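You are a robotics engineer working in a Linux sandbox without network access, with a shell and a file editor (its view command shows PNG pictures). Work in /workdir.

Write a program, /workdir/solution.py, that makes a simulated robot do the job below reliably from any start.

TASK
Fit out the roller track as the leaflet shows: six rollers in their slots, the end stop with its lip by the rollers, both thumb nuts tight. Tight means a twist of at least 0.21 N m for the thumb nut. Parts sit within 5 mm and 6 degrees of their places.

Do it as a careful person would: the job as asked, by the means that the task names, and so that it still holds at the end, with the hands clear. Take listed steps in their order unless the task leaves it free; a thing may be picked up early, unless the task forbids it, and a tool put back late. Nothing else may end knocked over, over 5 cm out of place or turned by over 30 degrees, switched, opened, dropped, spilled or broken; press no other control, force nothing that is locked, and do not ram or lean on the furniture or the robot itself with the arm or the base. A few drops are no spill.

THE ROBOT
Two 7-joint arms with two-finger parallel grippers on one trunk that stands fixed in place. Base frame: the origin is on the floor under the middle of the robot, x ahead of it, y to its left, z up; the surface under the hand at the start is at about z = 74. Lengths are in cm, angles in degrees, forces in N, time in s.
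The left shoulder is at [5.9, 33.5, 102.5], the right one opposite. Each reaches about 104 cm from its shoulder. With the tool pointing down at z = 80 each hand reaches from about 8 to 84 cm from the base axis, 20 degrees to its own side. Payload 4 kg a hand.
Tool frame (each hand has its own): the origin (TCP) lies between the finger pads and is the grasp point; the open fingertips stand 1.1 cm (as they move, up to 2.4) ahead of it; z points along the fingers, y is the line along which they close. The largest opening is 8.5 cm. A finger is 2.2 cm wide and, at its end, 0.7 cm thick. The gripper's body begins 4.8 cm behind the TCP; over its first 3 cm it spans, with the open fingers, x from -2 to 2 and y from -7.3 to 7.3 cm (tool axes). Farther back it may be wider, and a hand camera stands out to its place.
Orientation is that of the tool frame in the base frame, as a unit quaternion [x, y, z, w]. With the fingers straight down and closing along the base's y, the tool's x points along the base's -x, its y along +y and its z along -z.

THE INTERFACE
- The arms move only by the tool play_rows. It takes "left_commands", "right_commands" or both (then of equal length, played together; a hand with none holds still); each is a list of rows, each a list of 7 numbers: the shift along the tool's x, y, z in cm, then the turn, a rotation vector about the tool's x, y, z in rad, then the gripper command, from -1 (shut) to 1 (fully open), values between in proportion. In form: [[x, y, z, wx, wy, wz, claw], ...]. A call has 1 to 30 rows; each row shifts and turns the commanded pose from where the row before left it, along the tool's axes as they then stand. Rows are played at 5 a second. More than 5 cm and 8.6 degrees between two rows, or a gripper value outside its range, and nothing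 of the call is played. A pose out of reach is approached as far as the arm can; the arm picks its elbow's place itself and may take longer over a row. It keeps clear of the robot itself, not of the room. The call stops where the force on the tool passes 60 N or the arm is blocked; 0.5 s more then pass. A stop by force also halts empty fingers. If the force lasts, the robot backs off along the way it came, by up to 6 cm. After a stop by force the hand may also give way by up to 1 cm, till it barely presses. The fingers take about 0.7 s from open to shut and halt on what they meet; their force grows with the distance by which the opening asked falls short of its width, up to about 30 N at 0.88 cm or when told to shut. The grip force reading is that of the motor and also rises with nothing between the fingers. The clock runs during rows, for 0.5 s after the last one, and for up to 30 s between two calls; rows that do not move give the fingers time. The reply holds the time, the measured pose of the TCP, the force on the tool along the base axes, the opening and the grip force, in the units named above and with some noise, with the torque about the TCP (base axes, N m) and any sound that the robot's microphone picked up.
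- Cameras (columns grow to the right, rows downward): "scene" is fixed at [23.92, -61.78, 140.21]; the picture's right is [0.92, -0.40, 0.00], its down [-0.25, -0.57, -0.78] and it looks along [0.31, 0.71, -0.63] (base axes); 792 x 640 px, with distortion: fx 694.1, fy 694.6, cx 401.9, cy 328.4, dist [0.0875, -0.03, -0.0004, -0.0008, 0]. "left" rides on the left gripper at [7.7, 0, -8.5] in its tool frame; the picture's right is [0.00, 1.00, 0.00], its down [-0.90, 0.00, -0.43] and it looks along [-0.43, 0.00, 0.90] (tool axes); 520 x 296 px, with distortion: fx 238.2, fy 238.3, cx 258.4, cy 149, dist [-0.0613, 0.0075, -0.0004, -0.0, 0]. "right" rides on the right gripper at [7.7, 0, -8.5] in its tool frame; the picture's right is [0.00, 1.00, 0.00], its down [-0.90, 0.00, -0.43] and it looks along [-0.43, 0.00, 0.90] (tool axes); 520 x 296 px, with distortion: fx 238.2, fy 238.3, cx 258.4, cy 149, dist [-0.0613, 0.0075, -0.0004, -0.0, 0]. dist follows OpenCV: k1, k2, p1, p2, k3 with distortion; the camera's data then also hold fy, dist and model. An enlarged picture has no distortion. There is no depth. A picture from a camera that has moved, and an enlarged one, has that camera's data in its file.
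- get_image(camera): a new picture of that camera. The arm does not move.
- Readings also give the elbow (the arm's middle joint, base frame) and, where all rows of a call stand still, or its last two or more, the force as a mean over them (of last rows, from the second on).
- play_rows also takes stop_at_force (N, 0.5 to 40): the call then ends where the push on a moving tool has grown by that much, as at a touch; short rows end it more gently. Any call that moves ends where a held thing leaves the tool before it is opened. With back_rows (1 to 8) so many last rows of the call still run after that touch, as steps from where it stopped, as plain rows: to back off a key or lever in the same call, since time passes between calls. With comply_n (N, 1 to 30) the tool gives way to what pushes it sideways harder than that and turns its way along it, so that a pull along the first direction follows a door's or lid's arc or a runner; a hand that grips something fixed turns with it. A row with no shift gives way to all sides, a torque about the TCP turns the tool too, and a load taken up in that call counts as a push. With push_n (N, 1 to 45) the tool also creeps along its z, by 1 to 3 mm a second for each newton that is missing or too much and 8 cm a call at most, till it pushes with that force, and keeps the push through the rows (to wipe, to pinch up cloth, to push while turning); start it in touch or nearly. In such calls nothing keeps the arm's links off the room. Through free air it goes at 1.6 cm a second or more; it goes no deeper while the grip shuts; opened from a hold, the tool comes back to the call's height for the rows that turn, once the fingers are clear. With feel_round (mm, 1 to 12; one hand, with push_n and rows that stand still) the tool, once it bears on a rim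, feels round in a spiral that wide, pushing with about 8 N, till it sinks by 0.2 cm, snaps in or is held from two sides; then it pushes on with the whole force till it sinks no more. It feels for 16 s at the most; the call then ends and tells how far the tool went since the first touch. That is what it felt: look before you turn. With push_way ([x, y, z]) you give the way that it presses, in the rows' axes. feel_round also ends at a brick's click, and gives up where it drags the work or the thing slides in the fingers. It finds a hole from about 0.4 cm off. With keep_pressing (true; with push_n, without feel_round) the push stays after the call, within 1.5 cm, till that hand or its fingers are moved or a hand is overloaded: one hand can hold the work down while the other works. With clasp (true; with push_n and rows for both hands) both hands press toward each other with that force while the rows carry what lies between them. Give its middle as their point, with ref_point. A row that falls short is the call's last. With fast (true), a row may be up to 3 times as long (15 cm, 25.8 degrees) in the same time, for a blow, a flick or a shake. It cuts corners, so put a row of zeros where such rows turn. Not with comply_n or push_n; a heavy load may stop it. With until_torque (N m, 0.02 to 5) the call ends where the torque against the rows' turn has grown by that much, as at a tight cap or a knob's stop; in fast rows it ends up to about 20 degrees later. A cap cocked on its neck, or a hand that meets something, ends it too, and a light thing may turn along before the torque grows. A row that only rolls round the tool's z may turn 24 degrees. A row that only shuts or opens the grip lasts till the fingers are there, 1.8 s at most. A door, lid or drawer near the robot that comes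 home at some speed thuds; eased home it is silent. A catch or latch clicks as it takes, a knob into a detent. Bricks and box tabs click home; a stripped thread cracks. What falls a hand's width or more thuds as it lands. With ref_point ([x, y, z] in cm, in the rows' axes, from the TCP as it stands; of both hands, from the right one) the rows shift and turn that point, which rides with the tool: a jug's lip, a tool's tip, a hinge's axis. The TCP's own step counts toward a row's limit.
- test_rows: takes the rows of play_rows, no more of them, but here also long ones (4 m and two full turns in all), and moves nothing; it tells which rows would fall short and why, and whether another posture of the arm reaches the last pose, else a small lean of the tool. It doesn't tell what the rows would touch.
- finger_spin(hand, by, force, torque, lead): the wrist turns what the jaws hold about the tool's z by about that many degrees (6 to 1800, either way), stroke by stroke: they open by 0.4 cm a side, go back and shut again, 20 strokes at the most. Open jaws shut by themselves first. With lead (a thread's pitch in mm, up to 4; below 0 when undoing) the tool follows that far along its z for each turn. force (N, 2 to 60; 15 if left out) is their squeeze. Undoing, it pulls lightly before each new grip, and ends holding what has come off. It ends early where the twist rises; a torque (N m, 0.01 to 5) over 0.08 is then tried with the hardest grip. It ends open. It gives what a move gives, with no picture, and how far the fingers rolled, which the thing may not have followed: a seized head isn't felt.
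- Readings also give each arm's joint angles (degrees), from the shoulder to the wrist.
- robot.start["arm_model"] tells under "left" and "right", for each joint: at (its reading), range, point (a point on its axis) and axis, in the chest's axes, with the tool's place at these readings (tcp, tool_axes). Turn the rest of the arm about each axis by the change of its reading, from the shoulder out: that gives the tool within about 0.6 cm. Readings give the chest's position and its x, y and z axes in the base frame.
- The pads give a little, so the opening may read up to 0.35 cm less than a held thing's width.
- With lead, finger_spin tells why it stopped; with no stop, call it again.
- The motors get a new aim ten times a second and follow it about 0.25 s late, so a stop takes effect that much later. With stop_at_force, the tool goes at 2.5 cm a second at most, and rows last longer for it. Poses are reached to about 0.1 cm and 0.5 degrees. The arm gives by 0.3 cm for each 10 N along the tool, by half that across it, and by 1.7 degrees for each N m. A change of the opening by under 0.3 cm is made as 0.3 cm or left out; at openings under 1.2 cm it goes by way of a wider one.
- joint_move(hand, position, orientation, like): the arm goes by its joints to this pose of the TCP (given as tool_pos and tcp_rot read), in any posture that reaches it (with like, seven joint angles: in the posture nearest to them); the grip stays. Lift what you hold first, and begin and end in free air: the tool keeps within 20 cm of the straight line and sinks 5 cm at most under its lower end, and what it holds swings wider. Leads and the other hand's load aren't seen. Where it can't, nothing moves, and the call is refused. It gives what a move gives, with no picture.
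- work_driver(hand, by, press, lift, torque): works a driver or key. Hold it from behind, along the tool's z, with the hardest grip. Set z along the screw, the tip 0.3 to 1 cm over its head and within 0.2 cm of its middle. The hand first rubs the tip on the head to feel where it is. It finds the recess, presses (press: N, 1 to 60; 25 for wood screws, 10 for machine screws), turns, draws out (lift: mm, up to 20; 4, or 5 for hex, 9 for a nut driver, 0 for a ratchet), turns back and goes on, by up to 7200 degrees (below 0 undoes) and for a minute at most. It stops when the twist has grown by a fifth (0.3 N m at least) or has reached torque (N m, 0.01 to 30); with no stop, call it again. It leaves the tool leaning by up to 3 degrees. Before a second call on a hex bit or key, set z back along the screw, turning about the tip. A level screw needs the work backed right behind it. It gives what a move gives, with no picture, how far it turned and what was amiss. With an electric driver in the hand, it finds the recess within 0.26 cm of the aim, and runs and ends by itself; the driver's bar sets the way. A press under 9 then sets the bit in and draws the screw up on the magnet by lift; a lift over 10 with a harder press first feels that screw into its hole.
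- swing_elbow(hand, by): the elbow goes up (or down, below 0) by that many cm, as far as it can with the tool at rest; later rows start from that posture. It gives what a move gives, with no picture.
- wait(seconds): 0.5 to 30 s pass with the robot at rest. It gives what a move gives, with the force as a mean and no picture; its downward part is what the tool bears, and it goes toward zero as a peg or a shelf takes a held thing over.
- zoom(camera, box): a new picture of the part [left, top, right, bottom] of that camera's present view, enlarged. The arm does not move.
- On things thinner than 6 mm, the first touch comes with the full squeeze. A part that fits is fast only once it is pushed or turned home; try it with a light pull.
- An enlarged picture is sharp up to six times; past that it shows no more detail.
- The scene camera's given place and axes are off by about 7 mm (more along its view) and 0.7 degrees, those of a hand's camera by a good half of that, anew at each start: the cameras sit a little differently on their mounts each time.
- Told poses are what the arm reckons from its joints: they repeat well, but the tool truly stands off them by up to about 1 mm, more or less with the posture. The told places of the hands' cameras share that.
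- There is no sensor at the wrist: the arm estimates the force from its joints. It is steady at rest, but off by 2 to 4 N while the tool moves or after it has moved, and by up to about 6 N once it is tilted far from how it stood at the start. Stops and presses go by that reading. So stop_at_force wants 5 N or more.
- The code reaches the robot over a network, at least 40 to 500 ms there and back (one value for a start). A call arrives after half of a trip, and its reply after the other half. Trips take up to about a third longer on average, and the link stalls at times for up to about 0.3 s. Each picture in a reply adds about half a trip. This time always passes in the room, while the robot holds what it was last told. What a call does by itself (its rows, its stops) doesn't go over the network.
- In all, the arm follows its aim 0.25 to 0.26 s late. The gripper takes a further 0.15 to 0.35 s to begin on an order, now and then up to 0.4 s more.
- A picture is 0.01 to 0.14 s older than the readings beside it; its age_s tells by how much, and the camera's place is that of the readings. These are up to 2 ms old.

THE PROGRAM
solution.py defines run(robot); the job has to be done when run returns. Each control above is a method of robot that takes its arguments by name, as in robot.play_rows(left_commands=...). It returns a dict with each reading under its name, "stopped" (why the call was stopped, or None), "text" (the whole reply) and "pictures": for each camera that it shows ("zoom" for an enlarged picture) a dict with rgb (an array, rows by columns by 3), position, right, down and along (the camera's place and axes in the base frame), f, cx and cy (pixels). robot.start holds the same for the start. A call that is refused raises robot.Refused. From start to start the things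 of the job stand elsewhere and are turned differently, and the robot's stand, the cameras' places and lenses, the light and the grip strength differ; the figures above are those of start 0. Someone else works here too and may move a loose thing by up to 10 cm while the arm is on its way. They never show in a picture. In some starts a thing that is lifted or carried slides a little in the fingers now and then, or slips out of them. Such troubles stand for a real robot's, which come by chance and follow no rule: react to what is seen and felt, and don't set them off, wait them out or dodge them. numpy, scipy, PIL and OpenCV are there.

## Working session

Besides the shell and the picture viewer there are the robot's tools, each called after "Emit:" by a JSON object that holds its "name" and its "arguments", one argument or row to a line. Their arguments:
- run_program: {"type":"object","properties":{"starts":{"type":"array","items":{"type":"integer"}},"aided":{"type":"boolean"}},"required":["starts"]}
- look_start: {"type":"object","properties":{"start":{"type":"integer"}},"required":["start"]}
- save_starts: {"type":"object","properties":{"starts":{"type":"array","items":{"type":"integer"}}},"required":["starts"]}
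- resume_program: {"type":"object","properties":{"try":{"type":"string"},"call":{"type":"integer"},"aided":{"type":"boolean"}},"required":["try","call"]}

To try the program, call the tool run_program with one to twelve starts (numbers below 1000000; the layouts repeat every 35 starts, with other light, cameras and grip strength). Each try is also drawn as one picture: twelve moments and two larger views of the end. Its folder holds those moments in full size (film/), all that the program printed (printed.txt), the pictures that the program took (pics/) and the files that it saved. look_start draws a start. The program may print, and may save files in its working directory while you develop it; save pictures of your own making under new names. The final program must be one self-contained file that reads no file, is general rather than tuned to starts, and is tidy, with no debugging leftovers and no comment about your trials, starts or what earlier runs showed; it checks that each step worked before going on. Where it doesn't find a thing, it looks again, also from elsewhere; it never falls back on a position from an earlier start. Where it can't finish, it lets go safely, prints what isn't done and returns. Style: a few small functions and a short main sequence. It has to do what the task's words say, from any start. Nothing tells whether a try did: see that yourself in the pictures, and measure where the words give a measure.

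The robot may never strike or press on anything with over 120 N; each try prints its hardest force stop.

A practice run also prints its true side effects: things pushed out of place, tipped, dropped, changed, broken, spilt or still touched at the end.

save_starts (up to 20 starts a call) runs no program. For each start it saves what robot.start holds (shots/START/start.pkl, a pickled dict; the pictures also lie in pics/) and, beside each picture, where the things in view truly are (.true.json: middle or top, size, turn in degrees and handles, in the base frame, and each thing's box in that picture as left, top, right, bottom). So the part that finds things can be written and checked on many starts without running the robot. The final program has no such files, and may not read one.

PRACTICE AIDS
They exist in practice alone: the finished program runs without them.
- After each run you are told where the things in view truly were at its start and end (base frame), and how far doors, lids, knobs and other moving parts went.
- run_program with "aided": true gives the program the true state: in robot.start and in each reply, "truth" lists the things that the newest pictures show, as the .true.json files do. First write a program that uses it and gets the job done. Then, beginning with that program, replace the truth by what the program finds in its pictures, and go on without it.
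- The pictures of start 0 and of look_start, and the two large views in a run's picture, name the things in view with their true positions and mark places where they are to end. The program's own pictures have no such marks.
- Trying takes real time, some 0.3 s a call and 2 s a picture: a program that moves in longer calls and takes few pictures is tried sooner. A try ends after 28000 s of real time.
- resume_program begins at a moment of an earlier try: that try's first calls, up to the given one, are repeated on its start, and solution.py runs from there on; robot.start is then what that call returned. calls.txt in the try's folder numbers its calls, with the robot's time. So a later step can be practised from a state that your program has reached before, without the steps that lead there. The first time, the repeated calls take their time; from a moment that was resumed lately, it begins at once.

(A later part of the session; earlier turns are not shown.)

View /workdir/dev/a.png

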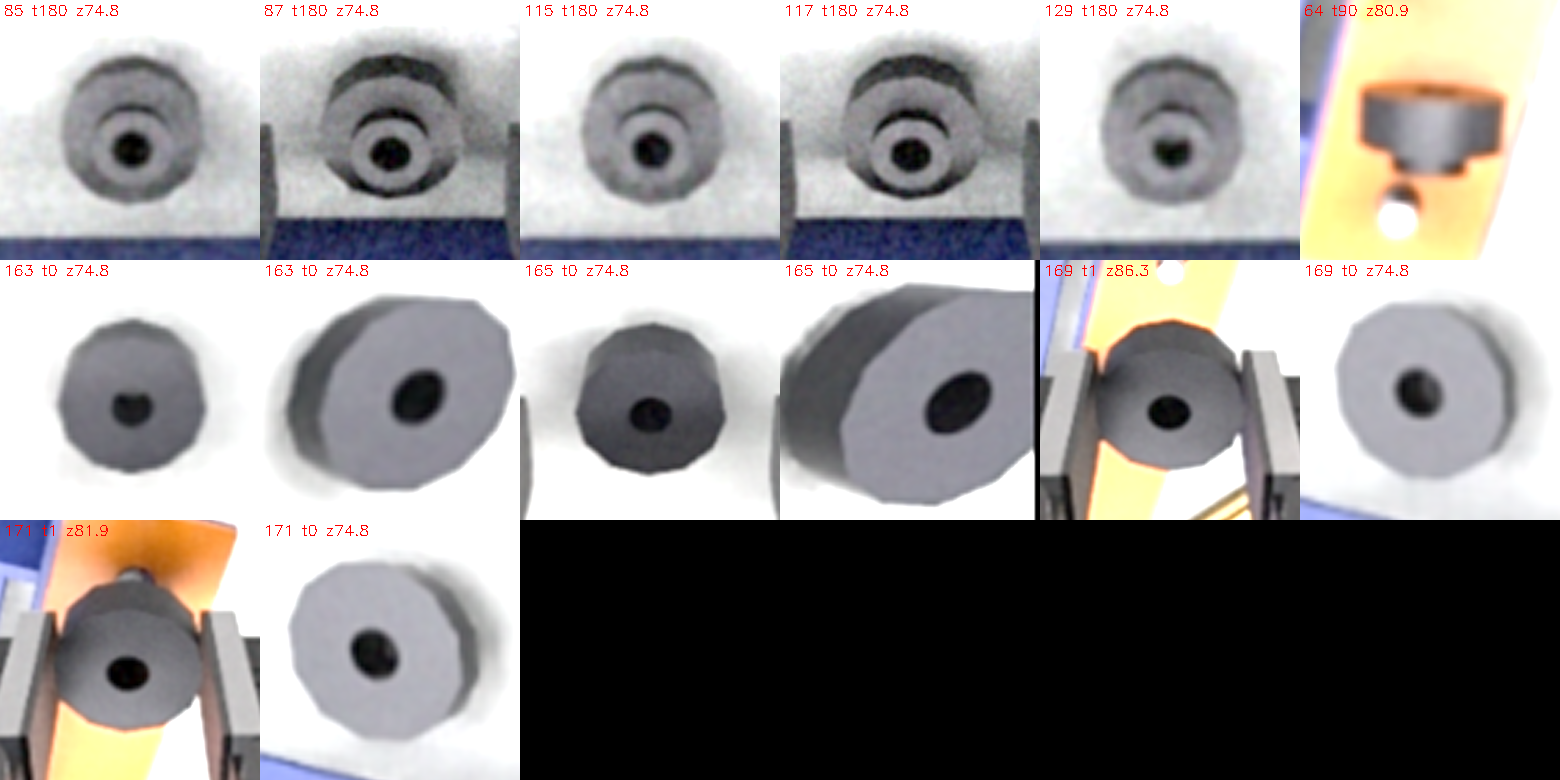

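```bash
cd /workdir; cat dev/build.sh; cat dev/tail.py; wc -l src/*.py; cat src/a_geom.py src/b_vision.py
```

```text
#!/bin/bash
# build.sh [extra files]: all of src + extra -> solution.py   (dev/tail.py = logging)
cd /workdir; cat src/[a-e]_*.py "$@" > solution.py; python3 -m py_compile solution.py

# ---- development logging
import pickle as _pk, time as _tm, traceback as _tb, sys as _sys
_NAMES={'steel roller':'steel','rubber roller':'rubber','end stop':'stop','thumb nut':'nut'}
def ypr(T): return np.r_[T[:3, 3], Rotation.from_matrix(T[:3, :3]).as_euler('ZYX', degrees=True)]
class _Log:
    def __init__(s, robot):
        s.r, s.start, s.Refused, s.calls, s.n = robot, robot.start, robot.Refused, [], 0
        s.truth = robot.start.get('truth'); s.state = robot.start
        s.f = open('log.txt', 'w'); s.pics = []
    def say(s, *a):
        with np.printoptions(precision=2, suppress=True, linewidth=250): print(f'[{s.n}]', *a, file=s.f, flush=True)
    def err(s, name, at):
        c = [t for t in s.truth or [] if _NAMES.get(t['name']) == name]
        if not c: return ''
        mid = apply(at, [0, 0, 2.5 if name == 'stop' else 0])
        t = min(c, key=lambda t: norm(mid - t['centre']))
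        dy = (ypr(at)[3] - t['yaw'] - 90 + 90) % 180 - 90 if name != 'nut' else 0
        return f"ERR {np.round(mid - t['centre'], 2)} {dy:.1f} true {t['centre']} tilt {t['tilt']}"
    def __getattr__(s, name):
        def call(**kw):
            s.n += 1
            r = getattr(s.r, name)(**kw)
            if 'clock' in r:
                s.state = r
                side = kw.get('hand') or ('left' if 'left_commands' in kw else 'right')
                at = placed(r[side+'_tool_pos'], Rotation.from_quat(r[side+'_tcp_rot']).as_matrix())
                extra = {k: v for k, v in r.items() if not k.startswith(('left', 'right', 'chest', 'text', 'clock', 'truth', 'pictures')) and v}
                s.say('  >', name[:6], side[0], len(kw.get(side+'_commands', [])), {k: v for k, v in kw.items() if 'commands' not in k and k != 'hand'} or '', f"t={r['clock']}", unpack(at), 'gap', r[side+'_finger_gap'], 'F', r[side+'_force'], 'Tz', r[side+'_ft_torque'][2], 'q7', r[side+'_joint angles'][6], extra or '')
            if r.get('pictures'):
                s.truth = r.get('truth')
                s.pics.append(dict(n=s.n, camera=kw.get('camera'), picture=list(r['pictures'].values())[0], truth=s.truth, state={k: v for k, v in s.state.items() if k not in ('pictures', 'truth', 'text', 'arm_model')}))
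            return r
        return call
def _wrap(owner, name, after):
    old = getattr(owner, name)
    def new(*a, **k):
        try: r = old(*a, **k)
        except Setback as why:
            if name != 'go': LOG.say('SETBACK in', name, why)
            raise
        after(r, *a, **k); return r
    setattr(owner, name, new)
_jobs = []; _depth = [0]; _fits = []
_wrap(Job, '__init__', lambda r, j, robot: _jobs.append(j))
_wrap(Job, 'survey', lambda r, j: (LOG.say('survey track', ypr(j.track), 'mounts', *[ypr(h.mount)[:4] for h in j.hands], 'cpu', round(_tm.process_time())), LOG.say('   loose', *[f'{p.name} {ypr(p.at)[:5].round(1)}' for p in j.loose])))
_wrap(Job, 'next_move', lambda r, j, place: LOG.say('PLAN', r[0].part.name, r[0].hand.side, 'final' if r[1] else 'aside', f'cost {r[0].cost:.1f} take', unpack(r[0].part.at @ r[0].take).round(0), 'give', unpack(r[0].goal @ r[0].give).round(0)))
_wrap(Job, 'sight', lambda r, j, plan, held=None: LOG.say('sight', plan.part.name, 'slip', ypr(r[0] @ plan.give), 'goal', ypr(r[1])[:4] - ypr(plan.goal)[:4], 'miss', ypr(inv(r[1]) @ plan.hand.at @ r[0])[[0,1,2,4]], 'sh', np.array(_fits[-4:]), LOG.err(plan.part.name, plan.hand.at @ r[0])))
for _n in ('set_down', 'tighten', 'let_go', 'travel'): _wrap(Job, _n, lambda *a, **k: None)
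_wrap(Job, 'pick', lambda r, j, plan: LOG.say('gripping', plan.part.name, 'gap', plan.hand.gap, LOG.err(plan.part.name, plan.part.at)))
_wrap(Job, 'release', lambda r, j, hand, part, goal: LOG.say('released', part.name, 'off', ypr(inv(goal) @ part.at), LOG.err(part.name, part.at)))
_bring = Job.bring
def _limited(j, place):
    if j.setbacks >= 4: raise RuntimeError('too many setbacks')
    return _bring(j, place)
Job.bring = _limited
_fit, _measure, _detect = fit, measure, detect
def fit(*a, **k):
    r = _fit(*a, **k); _fits.append(r[1]); return r
def detect(*a, **k):
    _depth[0] += 1
    try: return _detect(*a, **k)
    finally: _depth[0] -= 1
def measure(views, name, at, *a, **k):
    r = _measure(views, name, at, *a, **k)
    if not _depth[0]: LOG.say('measure', name, ypr(r[0]), f'sh {r[1]:.2f}', np.array(_fits[-2:]), LOG.err(name, r[0]))
    return r
_run = run
def run(robot):
    global LOG
    LOG = _Log(robot)
    try:
        _run(LOG)
    except Exception:
        LOG.say(_tb.format_exc()); print(_tb.format_exc()[-600:])
    finally:
        LOG.say('END cpu', round(_tm.process_time()))
        for p in LOG.pics:
            p['picture'] = dict(p['picture']); p['picture']['rgb'] = cv2.imencode('.png', p['picture']['rgb'])[1]
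        j = _jobs[0]
        _pk.dump(dict(pics=LOG.pics, hands={h.side: (h.mount, h.white, j.track) for h in j.hands}), open('log.pkl', 'wb'))
  104 src/a_geom.py
  332 src/b_vision.py
  113 src/c_hand.py
   78 src/d_plan.py
  277 src/e_job.py
  904 total
"""Fit out the roller track: four steel rollers, two rubber rollers, the end stop, two thumb nuts.

Lengths are in cm and angles in degrees; a pose is a 4 x 4 matrix in the base frame.
The hand cameras are calibrated on the track itself. Every part is found by its colours
and measured by fitting its outline: before it is gripped, in the grip, and in its place.
"""
from collections import Counter, namedtuple
from contextlib import suppress
from copy import copy
from itertools import combinations, product

import cv2
import numpy as np
from numpy.linalg import inv, norm
from scipy.spatial.transform import Rotation

TABLE = 74.0
RAIL_TOP, AXLE_HEIGHT, STUD_TOP, STUD_X, STOP_PLATE = 5.0, 4.0, 6.75, 7.6, 0.4
NUT_SET_ON, NUT_TIGHT, THREAD = 6.9, 6.2, 0.125  # heights of its middle, and the pitch
SLOT_Y = [31.8, 26.8, 21.8, 16.8, 11.8, 6.8]
LEAFLET = ["steel", "steel", "steel", "rubber", "steel", "rubber"]  # from the open end to the stop


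# ---------------------------------------------------------------- poses and shapes

def pose(x=0.0, y=0.0, z=0.0, yaw=0.0, pitch=0.0, roll=0.0):
    return placed([x, y, z], Rotation.from_euler("ZYX", [yaw, pitch, roll], degrees=True).as_matrix())


def placed(position, axes):
    result = np.eye(4)
    result[:3, :3], result[:3, 3] = axes, position
    return result


def nudge(six):
    """The pose of a shift and a rotation vector."""
    return placed(six[:3], Rotation.from_rotvec(six[3:6], degrees=True).as_matrix())


def apply(at, points):
    return np.asarray(points, float) @ at[:3, :3].T + at[:3, 3]


def apart(a, b):
    return norm(a[:3, 3] - b[:3, 3])


def angle(a, b):
    return np.degrees(np.arccos(np.clip(np.dot(a, b), -1, 1)))


def box(xs, ys, zs):
    return np.array(list(product(xs, ys, zs)), float)


def turned(profile, sides=24):
    """Corners of a convex body round z; the profile lists (radius, z)."""
    a = np.arange(sides) * 2 * np.pi / sides
    return np.vstack([np.c_[r * np.cos(a), r * np.sin(a), np.full(sides, z)] for r, z in profile])


def track_shape():
    """Origin on the table between the studs, y along the rails. A shape is a list of convex bodies."""
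    bodies = [box((-9.5, 9.5), (-2.2, 2.2), (4.6, RAIL_TOP))]
    bodies += [box((-6.8, 6.8), ys, (0, 1.6)) for ys in ((3.45, 4.85), (33.15, 34.55))]
    cuts = [-2.2, *SLOT_Y[::-1], 34.8]
    for side, (a, b) in product((1, -1), zip(cuts, cuts[1:])):
        wall, first, last = (6.8 * side, 7.2 * side), a in SLOT_Y, b in SLOT_Y
        tooth = [box(wall, (a + first * gap, b - last * gap), [z])
                 for gap, z in ((0.47, 3.4), (0.47, 4.5), (0.75, RAIL_TOP))]
        bodies += [box((6.8 * side, 9.5 * side), (a, b), (0, 0.25)), box(wall, (a, b), (0, 3.6)), np.vstack(tooth)]
    return bodies


def roller_shape(radius):
    """Origin in the middle, x along the axle."""
    return [turned([(r, -half), (r, half)], sides)[:, [2, 0, 1]]
            for r, half, sides in ((radius, 6.3, 24), (1.35, 6.5, 24), (0.4, 8, 12))]


def stop_shape():
    """Origin under the middle of the plate, y toward the lip."""
    return [box((-9.5, 9.5), (-2, 2), (0, STOP_PLATE)), box((-3.6, 3.6), (1.6, 2), (0, 4.95))]


def nut_shape():
    """Origin in the middle; the knob, and the hub under it."""
    return [turned([(1.455, -0.4), (1.455, 0.8)]), turned([(0.75, -0.8), (0.75, -0.4)], 12)]


def tip_ahead(gap):
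    """How far the fingertips stand ahead of the TCP; they swing forward as they close."""
    return np.sqrt(5.75 ** 2 - (gap / 2 - 0.55) ** 2) - 3.3


def finger_shape(gap):
    tip, inner = tip_ahead(gap), gap / 2
    profiles = [(1.15, [(inner, tip), (inner + 0.75, tip), (inner + 1.4, tip - 3.2), (inner, tip - 3.8)]),
                (1.5, [(inner + 1.4, tip - 3.2), (inner + 3.2, tip - 4.8), (inner + 3.2, tip - 5.6), (inner, tip - 3.8)]),
                (2.0, [(inner, tip - 4.2), (inner + 3.2, tip - 5.2), (7.0, -8.0), (0.5, -7.0)])]
    return [np.array([(x, side * y, z) for x in (-half, half) for y, z in corners])
            for side in (1, -1) for half, corners in profiles]


# ---------------------------------------------------------------- seeing

# colour: the class of the outline's inside; faint: weight of an edge that parts no classes;
# patches: (class, outline of the patch, share that must show it, or must not if below 0);
# holes: lighter spots within the outline
Kind = namedtuple("Kind", "shape colour faint heights yaws patches holes", defaults=(0.0, (), (), (), ()))


def strip(xs, ys):
    return box(xs, ys, [0])[[0, 1, 3, 2], :2]


def disc(radius, x=0.0, y=0.0):
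    return turned([(radius, 0)], 12)[:, :2] + (x, y)


def roller_kind(radius, colour, share):
    patches = [(colour, strip(xs, (-1.1, 1.1)), share) for xs in ((-6, -2), (-2, 2), (2, 6))]
    patches += [(colour, strip((-6, 6), ys), -0.6) for ys in ((-2.9, -2.1), (2.1, 2.9))]
    patches += [(colour, strip((x, x + 1), (-1.3, 1.3)), -0.5) for x in (-8.2, 7.2)]
    patches += [("plain", strip((-6.2, 6.2), (-1.2, 1.2)), 0.7)]
    gleams = [box((6.5 * side, 7.9 * side), (-0.14, 0.14), [0.4]) for side in (1, -1)]
    return Kind(roller_shape(radius), "plain" if colour == "shiny" else "shade", 0.3, (2.3, 1.5, 4.0, 5.4), range(0, 180, 5), patches, gleams)


KINDS = {
    "track": Kind(track_shape(), "blue", 0.0, (0.0,), range(0, 360, 4),
                  [("blue", strip((x, x + 2), (y, y + 16)), 0.4) for x in (-9, 7) for y in (1, 18)]
                  + [("blue", strip((-8, 8), (-2.5, 1.5)), 0.5), ("blue", strip((-6, 6), (33, 35)), 0.3),
                     ("blue", strip((-4, 4), (7, 31)), -0.7)]),
    "steel": roller_kind(1.51, "shiny", 0.2),
    "rubber": roller_kind(1.55, "dark", 0.7),
    "stop": Kind(stop_shape(), "orange", 0.0, (0.0, 5.0), range(0, 180, 5),
                 [("orange", strip((x, x + 6), (-1.7, 1.7)), 0.6) for x in (-9, -3, 3)]
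                 + [("orange", strip((x, x + 1.5), (-2, 2)), -0.6) for x in (-11.5, 10)],
                 [turned([(0.5, STOP_PLATE / 2)]) + (x, 0, 0) for x in (-STUD_X, STUD_X)]),
    "nut": Kind(nut_shape(), "black", 0.0, (0.8, 6.2), [0],
                [("dark", disc(1.2), 0.75)] + [("dark", disc(0.7, *at), -0.25) for at in disc(2.8)[::2]]),
}


def ramp(value, low, high):
    return np.clip((value - low) / (high - low), 0, 1)


class View:
    """A hand camera's picture without distortion, scaled so that the table is (1, 1, 1)."""

    def __init__(self, hand, picture):
        self.hand, self.f, self.centre = hand, picture["f"], np.array([picture["cx"], picture["cy"]])
        axes = Rotation.from_matrix(np.c_[picture["right"], picture["down"], picture["along"]]).as_matrix()
        self.tool, self.told = hand.at, placed(apply(hand.at, [7.7, 0, -8.5]), axes)
        rgb = picture["rgb"].astype(np.float32)
        if "dist" in picture:
            lens, pinhole = (np.array([[self.f, 0, picture["cx"]], [0, fy, picture["cy"]], [0, 0, 1]])
                             for fy in (picture["fy"], self.f))
            maps = cv2.initUndistortRectifyMap(lens, np.array(picture["dist"], float), None, pinhole,
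                                               rgb.shape[1::-1], cv2.CV_32FC1)
            rgb = cv2.remap(rgb, *maps, cv2.INTER_CUBIC, borderMode=cv2.BORDER_REPLICATE)
        if hand.white is None:
            hand.white = np.median(rgb[:len(rgb) // 2].reshape(-1, 3), axis=0)
        self.rgb = cv2.GaussianBlur(np.maximum(rgb, 0) / hand.white, (0, 0), 0.6)
        self.classes = self.classify()
        self.free = np.ones(rgb.shape[:2], np.float32)

    @property
    def camera(self):
        return self.told @ self.hand.mount

    def without(self, things, margin=0.012):
        """The same view, blind where it shows these things (shape, pose)."""
        hidden = self.cover([self.project(apply(at, body)) for shape, at in things for body in shape])
        view = copy(self)
        view.free = self.free * (1 - cv2.dilate(hidden, np.ones((int(self.f * margin) * 2 + 1,) * 2, np.uint8)))
        return view

    def classify(self):
        red, green, blue = cv2.split(cv2.GaussianBlur(self.rgb, (0, 0), 0.6))
        light = (red + green + blue) / 3
        warmth = (red - blue) / (red + blue + 0.2)
        plain = ramp(abs(warmth), 0.2, 0.1)
        return {"blue": ramp(-warmth, 0.1, 0.25), "plain": plain, "light": light,
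                "orange": ramp((red - green) / (red + green + 0.1), 0.17, 0.27),
                "dark": ramp(light, 0.62, 0.42) * plain, "shade": np.clip(-np.log(light + 0.02), 0, 2) * plain,
                "black": np.clip(0.3 - np.log(np.max([red, green, blue], axis=0) + 0.02), 0, 2.5)}

    def project(self, points):
        """Pixels of points in the base frame; far outside the picture for those behind the camera."""
        camera = self.camera
        local = (points - camera[:3, 3]) @ camera[:3, :3]
        depth = local[..., 2:]
        return np.where(depth > 1.0, local[..., :2] / np.maximum(depth, 1.0) * self.f + self.centre, -1e5)

    def cover(self, bodies, scale=1):
        """Mask of what the projected bodies cover."""
        mask = np.zeros(np.array(self.rgb.shape[:2]) * scale, np.uint8)
        for pixels in bodies:
            pixels = pixels[pixels[:, 0] > -1e5]
            if len(pixels) > 2:
                hull = cv2.convexHull(np.round(((pixels + 0.5) * scale - 0.5) * 16).astype(np.int32))
                cv2.fillConvexPoly(mask, hull, 1, shift=4)
        return mask


def sample(image, pixels):
    return cv2.remap(image, pixels.astype(np.float32), None, cv2.INTER_LINEAR)


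def rim(body, pixels, step):
    """Points along the outline of a convex body, and the outward normals there."""
    start = cv2.convexHull(pixels.astype(np.float32), returnPoints=False)[:, 0]
    end = np.roll(start, -1)
    edge = pixels[end] - pixels[start]
    length = norm(edge, axis=1) + 1e-9
    walk = np.arange(step / 2, length.sum(), step) if pixels.min() > -1e4 else []
    k = np.searchsorted(length.cumsum(), walk)
    left = ((length.cumsum()[k] - walk) / length[k])[:, None]
    return np.c_[body[start[k]] * left + body[end[k]] * (1 - left), edge[k, ::-1] * (1, -1) / length[k, None]]


def outline(view, kind, at):
    """Points of the shape on its outline in the view, their pixels, and the outward normals there."""
    bodies = [view.project(apply(at, body)) for body in kind.shape]
    step = np.clip(np.ptp(np.vstack(bodies), axis=0).max() / 16, 1.0, 3.0)
    outer = np.vstack([rim(body, pixels, step) for body, pixels in zip(kind.shape, bodies)])
    inner = [rim(hole, view.project(apply(at, hole)), step / 2) * (1, 1, 1, -1, -1) for hole in kind.holes]
    points, normals = np.hsplit(np.vstack([outer, *inner]), [3])
    pixels = view.project(apply(at, points))
    keep = ((pixels > 3) & (pixels < np.array(view.rgb.shape[1::-1]) - 4)).all(axis=1)
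    if keep.any():
        beside = pixels[keep, None] + normals[keep, None] * np.array([1.2, 2.5])[:, None]
        covered = sample(view.cover(bodies, 2), beside * 2 + 0.5).any(axis=1) & (np.flatnonzero(keep) < len(outer))
        keep[keep] = ~covered & (sample(view.free, beside) > 0.9).all(axis=1)
    return points[keep], pixels[keep], normals[keep]


def find_edges(view, kind, pixels, normals, reach):
    """How far along each normal the object's edge lies, and whether there is one."""
    steps = np.arange(-np.ceil(reach) - 2.5, np.ceil(reach) + 2.6, 0.5)
    line = pixels[:, None] + normals[:, None] * steps[:, None]
    rgb, inside, free = (sample(image, line) for image in (view.rgb, view.classes[kind.colour], view.free))
    change = norm(rgb[:, 2:-6] - rgb[:, 6:-2], axis=2)
    parting = (np.maximum(inside[:, :-8] - inside[:, 8:], 0) + kind.faint) * free[:, 4:-4]
    before, here, after = change[:, :-2], change[:, 1:-1], change[:, 2:]
    steps, noise = steps[5:-5], 0.03 + 0.07 * rgb[:, 5:-5].mean(axis=2)
    strength = np.sqrt(here) * parting[:, 1:-1] * (here >= before) * (here >= after) * (here > noise) * (parting[:, 1:-1] > 0.25)
    best = np.arange(len(pixels)), (strength * (1 - 0.3 * abs(steps) / steps[-1])).argmax(axis=1)
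    fine = (after[best] - before[best]) / np.maximum(2 * here[best] - before[best] - after[best], 1e-6)
    return steps[best[1]] + np.clip(fine, -1, 1) / 4, strength[best] > 0


def edge_matches(view, kind, at, reach):
    """Outline points with the edges found within reach (cm) of them, and the number of points tried."""
    points, pixels, normals = outline(view, kind, at)
    if not len(points):
        return points, pixels, normals, 0
    scale = view.f / np.median(norm(apply(at, points) - view.told[:3, 3], axis=1))
    offset, found = find_edges(view, kind, pixels, normals, max(reach * scale, 1.5))
    return points[found], (pixels + normals * offset[:, None])[found], normals[found], len(points)


def adjust(sights, poses, count, reach):
    """The numbers x, each about 1 at most, that lay the outlines on the edges; and the share that lies there.

    sights: pairs of view and kind; poses(x): the thing's pose for each of them.
    """
    x, share = np.zeros(count), 0.0

    def misses(x):
        return np.concatenate([((view.project(apply(at, points)) - edges) * normals).sum(axis=1)
                               for (view, _), at, (points, edges, normals, _) in zip(sights, poses(x), matches)])

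    for near in (reach, reach * 0.7, reach * 0.4, 0.15, 0.1):
        matches = [edge_matches(*sight, at, near) for sight, at in zip(sights, poses(x))]
        trust = np.concatenate([np.full(len(points), 80 / max(tried, 40)) for points, _, _, tried in matches])
        if len(trust) < 12:
            return x, 0.0
        miss = misses(x)
        slopes = np.array([(misses(x + step) - miss) * 100 for step in np.eye(count) / 100])
        for soft in max(0.5, near * 4) * np.array([2, 1, 1, 1]):
            weighted = slopes * trust / (1 + (miss / soft) ** 2)
            step = -np.linalg.solve(weighted @ slopes.T + np.eye(count), weighted @ miss + x)
            x, miss = x + step, miss + step @ slopes
        share = (abs(miss) < 1.0).sum() / sum(match[3] for match in matches)
    return x, share


def fit(views, kind, at, freedom, pivot=np.eye(4), reach=0.5):
    """The pose near this one whose outline lies on the views' edges, and the share that does.

    freedom: how far it may plausibly shift along and turn about the axes of the pivot, which rides on it.
    """
    def poses(x):
        return [at @ pivot @ nudge(x * freedom) @ inv(pivot)] * len(views)

    x, share = adjust([(view, kind) for view in views], poses, 6, reach)
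    return poses(x)[0], share


def align(view, kind, at, moves):
    """Of the poses at @ move, the one whose outline meets the most edges."""
    points, _, normals = outline(view, kind, at)
    if len(points) < 8:
        return at
    poses = at @ moves
    pixels = view.project(points @ poses[:, :3, :3].transpose(0, 2, 1) + poses[:, None, :3, 3])
    change = norm(sample(view.rgb, pixels - normals * 1.5) - sample(view.rgb, pixels + normals * 1.5), axis=2)
    inside, outside = (sample(view.classes[kind.colour], pixels + normals * k) for k in (-2.5, 2.5))
    parting = np.maximum(inside - outside, 0) + kind.faint * inside
    evidence = np.sqrt(np.minimum(change, 0.8)) * np.minimum(parting, 0.6) * sample(view.free, pixels)
    return poses[evidence.sum(axis=1).argmax()]


def moves(**ranges):
    """All poses on a grid; each keyword of pose() gives (from, to, step)."""
    steps = [np.arange(low, high + step / 2, step) for low, high, step in ranges.values()]
    return np.array([pose(**dict(zip(ranges, values))) for values in product(*steps)])


def from_above(view, height, xs, ys):
    """The view's classes on a level grid at this height over the table; 0 where nothing is seen."""
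    pixels = view.project(np.stack([*np.meshgrid(xs, ys), np.full((len(ys), len(xs)), TABLE + height)], axis=-1))
    maps = {name: sample(image, pixels) for name, image in {**view.classes, "free": view.free}.items()}
    wide = cv2.getStructuringElement(cv2.MORPH_ELLIPSE, (int(3.4 / (xs[1] - xs[0])) | 1,) * 2)
    streak = cv2.morphologyEx(maps["light"], cv2.MORPH_TOPHAT, wide)
    maps["shiny"] = ramp(streak, 0.15, 0.35) * ramp(maps["light"], 0.8, 1.0) * maps["plain"]
    return {name: image * maps["free"] for name, image in maps.items()}


def search(view, kind, height, middle, span, cell=0.3):
    """Poses at this height where the view shows the kind's patches of colour, best first."""
    xs, ys = (np.arange(m - s, m + s, cell) for m, s in zip(middle, span))
    maps = from_above(view, height, xs, ys)
    half = int(max(norm(corners, axis=1).max() for _, corners, _ in kind.patches) / cell) + 2
    best, best_yaw = np.zeros((2, len(ys), len(xs)), np.float32)
    for yaw in kind.yaws:
        total, fits = 0.0, True
        for name, corners, need in kind.patches:
            kernel = np.zeros((2 * half + 1, 2 * half + 1), np.float32)
            cv2.fillConvexPoly(kernel, np.round(corners @ pose(yaw=yaw)[:2, :2].T / cell + half).astype(np.int32), 1)
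            seen, shown = (cv2.filter2D(maps[key], -1, kernel / kernel.sum(), borderType=cv2.BORDER_CONSTANT)
                           for key in ("free", name))
            share = shown / np.maximum(seen, 0.4)
            share = share if need > 0 else 1 - share
            total, fits = total + share * (0.5 + 0.5 * seen), fits & (share > abs(need))
            if not fits.any():
                break
        best_yaw[total * fits > best] = yaw
        best = np.maximum(best, total * fits)
    found = []
    while best.max() > 0 and len(found) < 10:
        row, column = np.unravel_index(cv2.GaussianBlur(best, (0, 0), 1).argmax(), best.shape)
        found.append(pose(xs[column], ys[row], TABLE + height, best_yaw[row, column]))
        cv2.circle(best, (int(column), int(row)), int(2.5 / cell), 0, -1)
    return found


PADS = Kind([box((-0.95, 0.95), ys, zs) * (1, side, 1) for side in (1, -1)
             for ys, zs in (((4.21, 5.02), (0.4, 0.94)), ((4.21, 4.22), (-2.3, 0.94)))], "shade")
SLIDES = {"track": moves(x=(-2, 2, 0.5), y=(-4, 4, 0.5), yaw=(-4, 4, 1)), "nut": moves(x=(-0.8, 0.8, 0.2), y=(-0.8, 0.8, 0.2))}
SLIDES["steel"] = SLIDES["rubber"] = SLIDES["stop"] = moves(x=(-3, 3, 0.25), y=(-1, 1, 0.2), yaw=(-6, 6, 1.5))
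ON_TABLE = [1, 1, 0, 0, 0, 2]
FREEDOM = {"track": [1, 1, 0.5, 0, 0, 2], "stop": [1, 1, 0.1, 0.3, 0.3, 3], "nut": [0.5, 0.5, 0.03, 0, 0, 0]}
FREEDOM["steel"] = FREEDOM["rubber"] = [1, 1, 0.1, 0, 0.4, 3]


def calibrate(views, track):
    """Find how a camera sits on its mount, from where its views show the wide open pads and the track."""
    hand, bare = views[0].hand, [copy(view) for view in views]
    hand.mount, camera = np.eye(4), inv(views[0].tool) @ views[0].told
    for view in bare:
        view.free = np.ones_like(view.free)
    shifts = camera @ moves(x=(-0.8, 0.8, 0.1), y=(-0.8, 0.8, 0.1), z=(-1.6, 1.6, 0.4)) @ inv(camera)
    hand.mount = np.median([inv(view.told) @ view.tool @ inv(align(view, PADS, view.tool, shifts)) @ view.told for view in bare], axis=0)
    track = fit(views, KINDS["track"], align(views[0], KINDS["track"], track, SLIDES["track"]), ON_TABLE, reach=0.8)[0]

    def poses(x):
        things = [view.tool for view in views] + [track @ nudge(x[6:] * ON_TABLE)] * len(views)
        return [view.camera @ inv(view.camera @ nudge(x[:6] * 0.35)) @ at for view, at in zip(views * 2, things)]

    sights = [(view, PADS) for view in bare] + [(view, KINDS["track"]) for view in views]
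    hand.mount = hand.mount @ nudge(adjust(sights, poses, 12, 0.35)[0][:6] * 0.35)


def resembles(view, name, at):
    """Whether enough of it is in sight and, for a roller, an axle stands out and the drum is of its kind."""
    def shown(image, xs, ys):
        return sample(image, view.project(apply(at, box(xs, ys, [0]))).reshape(len(xs), len(ys), 2))

    if sample(view.free, view.project(apply(at, np.vstack(KINDS[name].shape)))[None]).mean() < 0.45:
        return False
    if name not in LEAFLET:
        return True
    light = view.classes["light"]
    ends = [shown(light, side * np.array([7.3, 7.5, 7.7]), np.linspace(-0.9, 0.9, 13)).mean(axis=0) for side in (1, -1)]
    axle = max(end[4:9].max() - max(end[:4].min(), end[9:].min()) for end in ends)
    streak = np.median(shown(light, np.linspace(-5, 5, 11), np.linspace(-1.1, 1.1, 12)), axis=0).max()
    return axle > 0.13 and (streak > 0.75) == (name == "steel")


def measure(view, name, at):
    """The pose near this one at which the view shows such a thing, and how surely (0 to 1)."""
    starts = at, align(view, KINDS[name], at, SLIDES[name])
    return max((fit([view], KINDS[name], start, FREEDOM[name]) for start in starts), key=lambda one: one[1])


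def detect(views, name, heights, middle, span, doubtful=np.inf):
    """The poses at which the views show such a thing; those on which most views agree come first.

    Beyond x = doubtful one view is not enough, as it may show a drawing on the leaflet.
    """
    seen, found = [], []
    for view, height in product(views, heights):
        for guess in search(view, KINDS[name], height, middle, span, 0.5 if name == "track" else 0.3):
            turns = (0, 180) if name == "stop" else (0,)
            at, share = max((measure(view, name, guess @ pose(yaw=turn)) for turn in turns), key=lambda one: one[1])
            seen += [(at, share, view)] * int(share > 0.55 and resembles(view, name, at))

    def support(at):
        return sum(max((share for there, share, source in seen if source is view and apart(at, there) < 1), default=0) for view in views)

    for at, _, _ in sorted(seen, key=lambda one: -support(one[0]) - one[1] / 2):
        taken = any((abs(inv(other) @ at)[:2, 3] < np.ptp(np.vstack(KINDS[name].shape), axis=0)[:2]).all() for other in found)
        if not taken and (at[0, 3] < doubtful or support(at) > 1):
            found.append(at)
    return found


def locate(views, name, at):
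    """The pose near this one on which all views agree, now free in height too."""
    return fit(views, KINDS[name], at, np.maximum(FREEDOM[name], [0, 0, 0.5, 0, 0, 0]), reach=0.3)[0]
```

```bash
cd /workdir; cat src/c_hand.py src/d_plan.py
```

```text
# ---------------------------------------------------------------- moving

DOWN = pose(pitch=180)
REACH, WRIST = 72.3, 31.0  # shoulder to wrist at the most; wrist to TCP


class Setback(Exception):
    """A move went otherwise than meant."""


def unpack(at):
    """A tool pose as position, heading, and lean from straight down (rotation vector, level)."""
    axis = np.cross([0, 0, -1], at[:3, 2])
    lean = axis / max(norm(axis), 1e-9) * leaning(at)
    upright = inv(nudge(np.r_[0, 0, 0, lean])) @ at @ DOWN
    return np.r_[at[:3, 3], np.degrees(np.arctan2(upright[1, 0], upright[0, 0])), lean[:2]]


def pack(six):
    return nudge([*six[:3], *six[4:], 0]) @ pose(yaw=six[3]) @ DOWN


def leaning(at):
    return angle(at[:3, 2], [0, 0, -1])


def raised(at, by):
    return pose(z=by) @ at


class Hand:
    def __init__(self, robot, side):
        self.robot, self.side, self.sense = robot, side, 1 if side == "left" else -1
        self.shoulder = np.add(robot.start["chest position"], robot.start["arm_model"][side]["point"][1])
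        self.mount, self.white, self.claw, self.took_at = np.eye(4), None, 1.0, None
        self.rest = pose(38, 42 * self.sense, 100, 90 * self.sense) @ DOWN
        self.read(robot.start)

    def read(self, reply):
        self.at = placed(reply[self.side + "_tool_pos"], Rotation.from_quat(reply[self.side + "_tcp_rot"]).as_matrix())
        self.gap, self.wrist = reply[self.side + "_finger_gap"], reply[self.side + "_joint angles"][6]
        return reply

    def play(self, rows, **options):
        return self.read(self.robot.play_rows(**{self.side + "_commands": rows}, **options))

    def stretch(self, at):
        """From the shoulder to the wrist, with the tool at this pose."""
        return apply(at, [0, 0, -WRIST]) - self.shoulder

    def bearing(self, at):
        return np.degrees(np.arctan2(*self.stretch(at)[1::-1]))

    def twist(self, at):
        """The last joint's angle that this pose needs with the elbow up."""
        return 180 - (self.sense * (unpack(at)[3] - self.bearing(at))) % 360

    def can_reach(self, at):
        return norm(self.stretch(at)) < REACH and abs(self.twist(at)) < 160

    def drawn_in(self, at):
        """The pose, moved level toward the shoulder as far as needed to lie within reach."""
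        arm = self.stretch(at)
        excess = max(1 - np.sqrt(REACH ** 2 - arm[2] ** 2) / norm(arm[:2]), 0)
        return pose(*(-arm[:2] * excess)) @ at

    def unwound(self, at, twist):
        """As unpack, with the heading that the last joint reaches without passing its end."""
        six = unpack(at)
        six[3] += 360 * np.round((self.bearing(at) + self.sense * (180 - twist) - six[3]) / 360)
        return six

    def move(self, *goals, step=4.0, **options):
        """Go through the poses in straight lines, step cm a row; False if something stopped the hand."""
        last, at, rows = self.unwound(self.at, self.wrist), self.at, []
        for goal in goals:
            six = self.unwound(goal, self.twist(goal))
            short = (six[3] - last[3] + 180) % 360 - 180
            six[3] = last[3] + short if abs(short) < 25 else six[3]
            change = six - last
            count = int(max(norm(change[:3]) / step, (abs(change[3]) + norm(change[4:])) / min(8, step * 4))) + 1
            for k in range(1, count + 1):
                row, at = inv(at) @ pack(last + change * k / count), pack(last + change * k / count)
                rows.append([*row[:3, 3].tolist(), *Rotation.from_matrix(row[:3, :3]).as_rotvec().tolist(), self.claw])
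            last = six
        rows += [[0] * 6 + [self.claw]]
        return not any(self.play(rows[k:k + 30], **options)["stopped"] for k in range(0, len(rows), 30))

    def settle(self, goal):
        """Go to the pose and trim what is left over."""
        for _ in range(4):
            self.move(goal, step=1.0)
            if apart(self.at, goal) < 0.04:
                return

    def grip(self, gap):
        self.claw = float(np.clip(gap / 4.25 - 1, -1, 1))
        self.play([[0] * 6 + [self.claw]] * 2)

    def spin(self, by, torque):
        """Turn what lies between the fingers down a thread, and open. How far it went, and if it took the torque."""
        reply = self.read(self.robot.finger_spin(hand=self.side, by=by, force=15, torque=torque, lead=THREAD * 10))
        self.claw = self.gap / 4.25 - 1
        return reply.get("fingers rolled", 0), "rose to the torque" in (reply["stopped"] or "")

    def feel_in(self):
        """Bearing on a stud, feel round until the hole drops over it."""
        self.play([[0] * 6 + [self.claw]] * 2, push_n=7, feel_round=5, push_way=(-self.at[2, :3]).tolist())

    def look(self):
        view = View(self, self.robot.get_image(camera=self.side)["pictures"][self.side])
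        return view.without([(finger_shape(self.gap), self.at)])

# ---------------------------------------------------------------- choosing a grip

# point: where the pads meet the part; depth: how far the fingertips pass it; yaws: the ways to grip it;
# turns: yaws that leave it the same; rolls: sideways slants that it gives way to as the fingers shut
Hold = namedtuple("Hold", "point depth width opening yaws turns rolls")
HOLDS = {"steel": Hold((0, 0, 0), 0.75, 3.0, 4.1, (0,), (0, 180), range(-18, 19, 6)),
         "rubber": Hold((0, 0, 0), 0.75, 3.1, 4.2, (0,), (0, 180), range(-18, 19, 6)),
         "stop": Hold((0, 1.8, 3.3), 1.6, 0.4, 2.8, (0, 180), (0,), range(-24, 25, 8)),
         "nut": Hold((0, 0, 0.25), 0.5, 2.9, 4.5, (0,), range(0, 360, 15), (0,))}
LEANS = (0, 4, -4, 8, -8, 12, -12, 16, -16, 24, -24, 32, -32)
Plan = namedtuple("Plan", "cost hand part take give goal")


def grasp(hold, yaw, lean, roll=0):
    """The tool's pose in the part's frame; lean is about the line along which the fingers close."""
    pads = pose(*hold.point, yaw) @ pose(z=0.9 * abs(np.sin(np.radians(lean)))) @ DOWN @ pose(roll=roll) @ pose(pitch=lean)
    return pads @ pose(z=hold.depth - tip_ahead(hold.width) - hold.width / 2 * abs(np.sin(np.radians(roll))))


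def hand_points(gap):
    """Points all over the fingers, the camera and the wrist, in the tool's frame."""
    bodies = finger_shape(gap) + [box((4, 10.5), (-2.5, 2.5), (-12, -6.5)), turned([(4.7, -8), (4.7, -25)], 6)]
    return np.vstack([np.linspace(a, b, 8) for body in bodies for a, b in combinations(body, 2)])


class Relief:
    """The height of the table with these things (shape, pose) on it."""
    CELL, CORNER = 0.2, np.array([20, -70])

    def __init__(self, things):
        self.heights, layers = np.full((700, 450), TABLE, np.float32), []
        for corners in (apply(at, body) for shape, at in things for body in shape):
            levels = np.unique(corners[:, 2].round(1))
            layers += [(top, corners[corners[:, 2] > low - 0.06]) for low, top in zip(levels, levels[1:])]
        for top, corners in sorted(layers, key=lambda layer: layer[0]):
            cv2.fillConvexPoly(self.heights, cv2.convexHull(self.cells(corners).round().astype(np.int32)), top)
        widened = (cv2.dilate(self.heights, cv2.getStructuringElement(cv2.MORPH_ELLIPSE, (size, size))) for size in (1, 3, 5, 7))
        self.heights = cv2.merge(list(widened))

    def cells(self, points):
        return (points[:, :2] - self.CORNER) / self.CELL

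    def under(self, points):
        """For each point the greatest heights within 0, 1, 2 and 3 cells."""
        return sample(self.heights, self.cells(points)[None])[0]

    def tightness(self, points):
        """0 with room all round the points, more where things come close, endless where they touch."""
        margins = (points[:, 2:] > self.under(points) + 0.2).all(axis=0).sum()
        return (np.inf, 6, 1.5, 0.5, 0)[margins]


def crowding(points, edge):
    """How far the points pass a board that stands at this x and leans back, as the leaflet does."""
    return max((points[:, 0] - edge - (points[:, 2] - TABLE) * 0.45).max(), 0)


def best_plan(hands, part, goals, leans, relief, edge, chance):
    """The easiest way for one hand to take the part and set it at one of the goals, or None."""
    hold, plans = HOLDS[part.name], []
    points = hand_points(hold.opening), hand_points(hold.width + 0.7)
    edge = max(edge, apply(part.at, np.vstack(KINDS[part.name].shape))[:, 0].max())

    def effort(hand, at, points):
        if not (hand.can_reach(at) and hand.can_reach(raised(at, 3))):
            return np.inf
        points = apply(at, points)
        return norm(hand.stretch(at)) / 10 + (hand.twist(at) / 90) ** 2 + relief.tightness(points) + 3 * crowding(points, edge)

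    for hand, yaw, lean in product(hands, hold.yaws, leans):
        give = grasp(hold, yaw, lean)
        takes = [(grasp(hold, yaw + turn, lean, roll), abs(lean) / 8 + abs(roll) / 4) for turn, roll in product(hold.turns, hold.rolls)]
        cost, take = min(((effort(hand, part.at @ take, points[0]) + extra, take) for take, extra in takes), key=lambda one: one[0])
        for goal in [goal @ pose(yaw=turn) for goal in goals for turn in hold.turns if cost < np.inf]:
            total = cost + effort(hand, goal @ give, points[1]) + apart(part.at, goal) / 20
            plans.append(Plan(total + chance(), hand, part, take, give, goal))
    return min((plan for plan in plans if plan.cost < np.inf), key=lambda plan: plan.cost, default=None)
```

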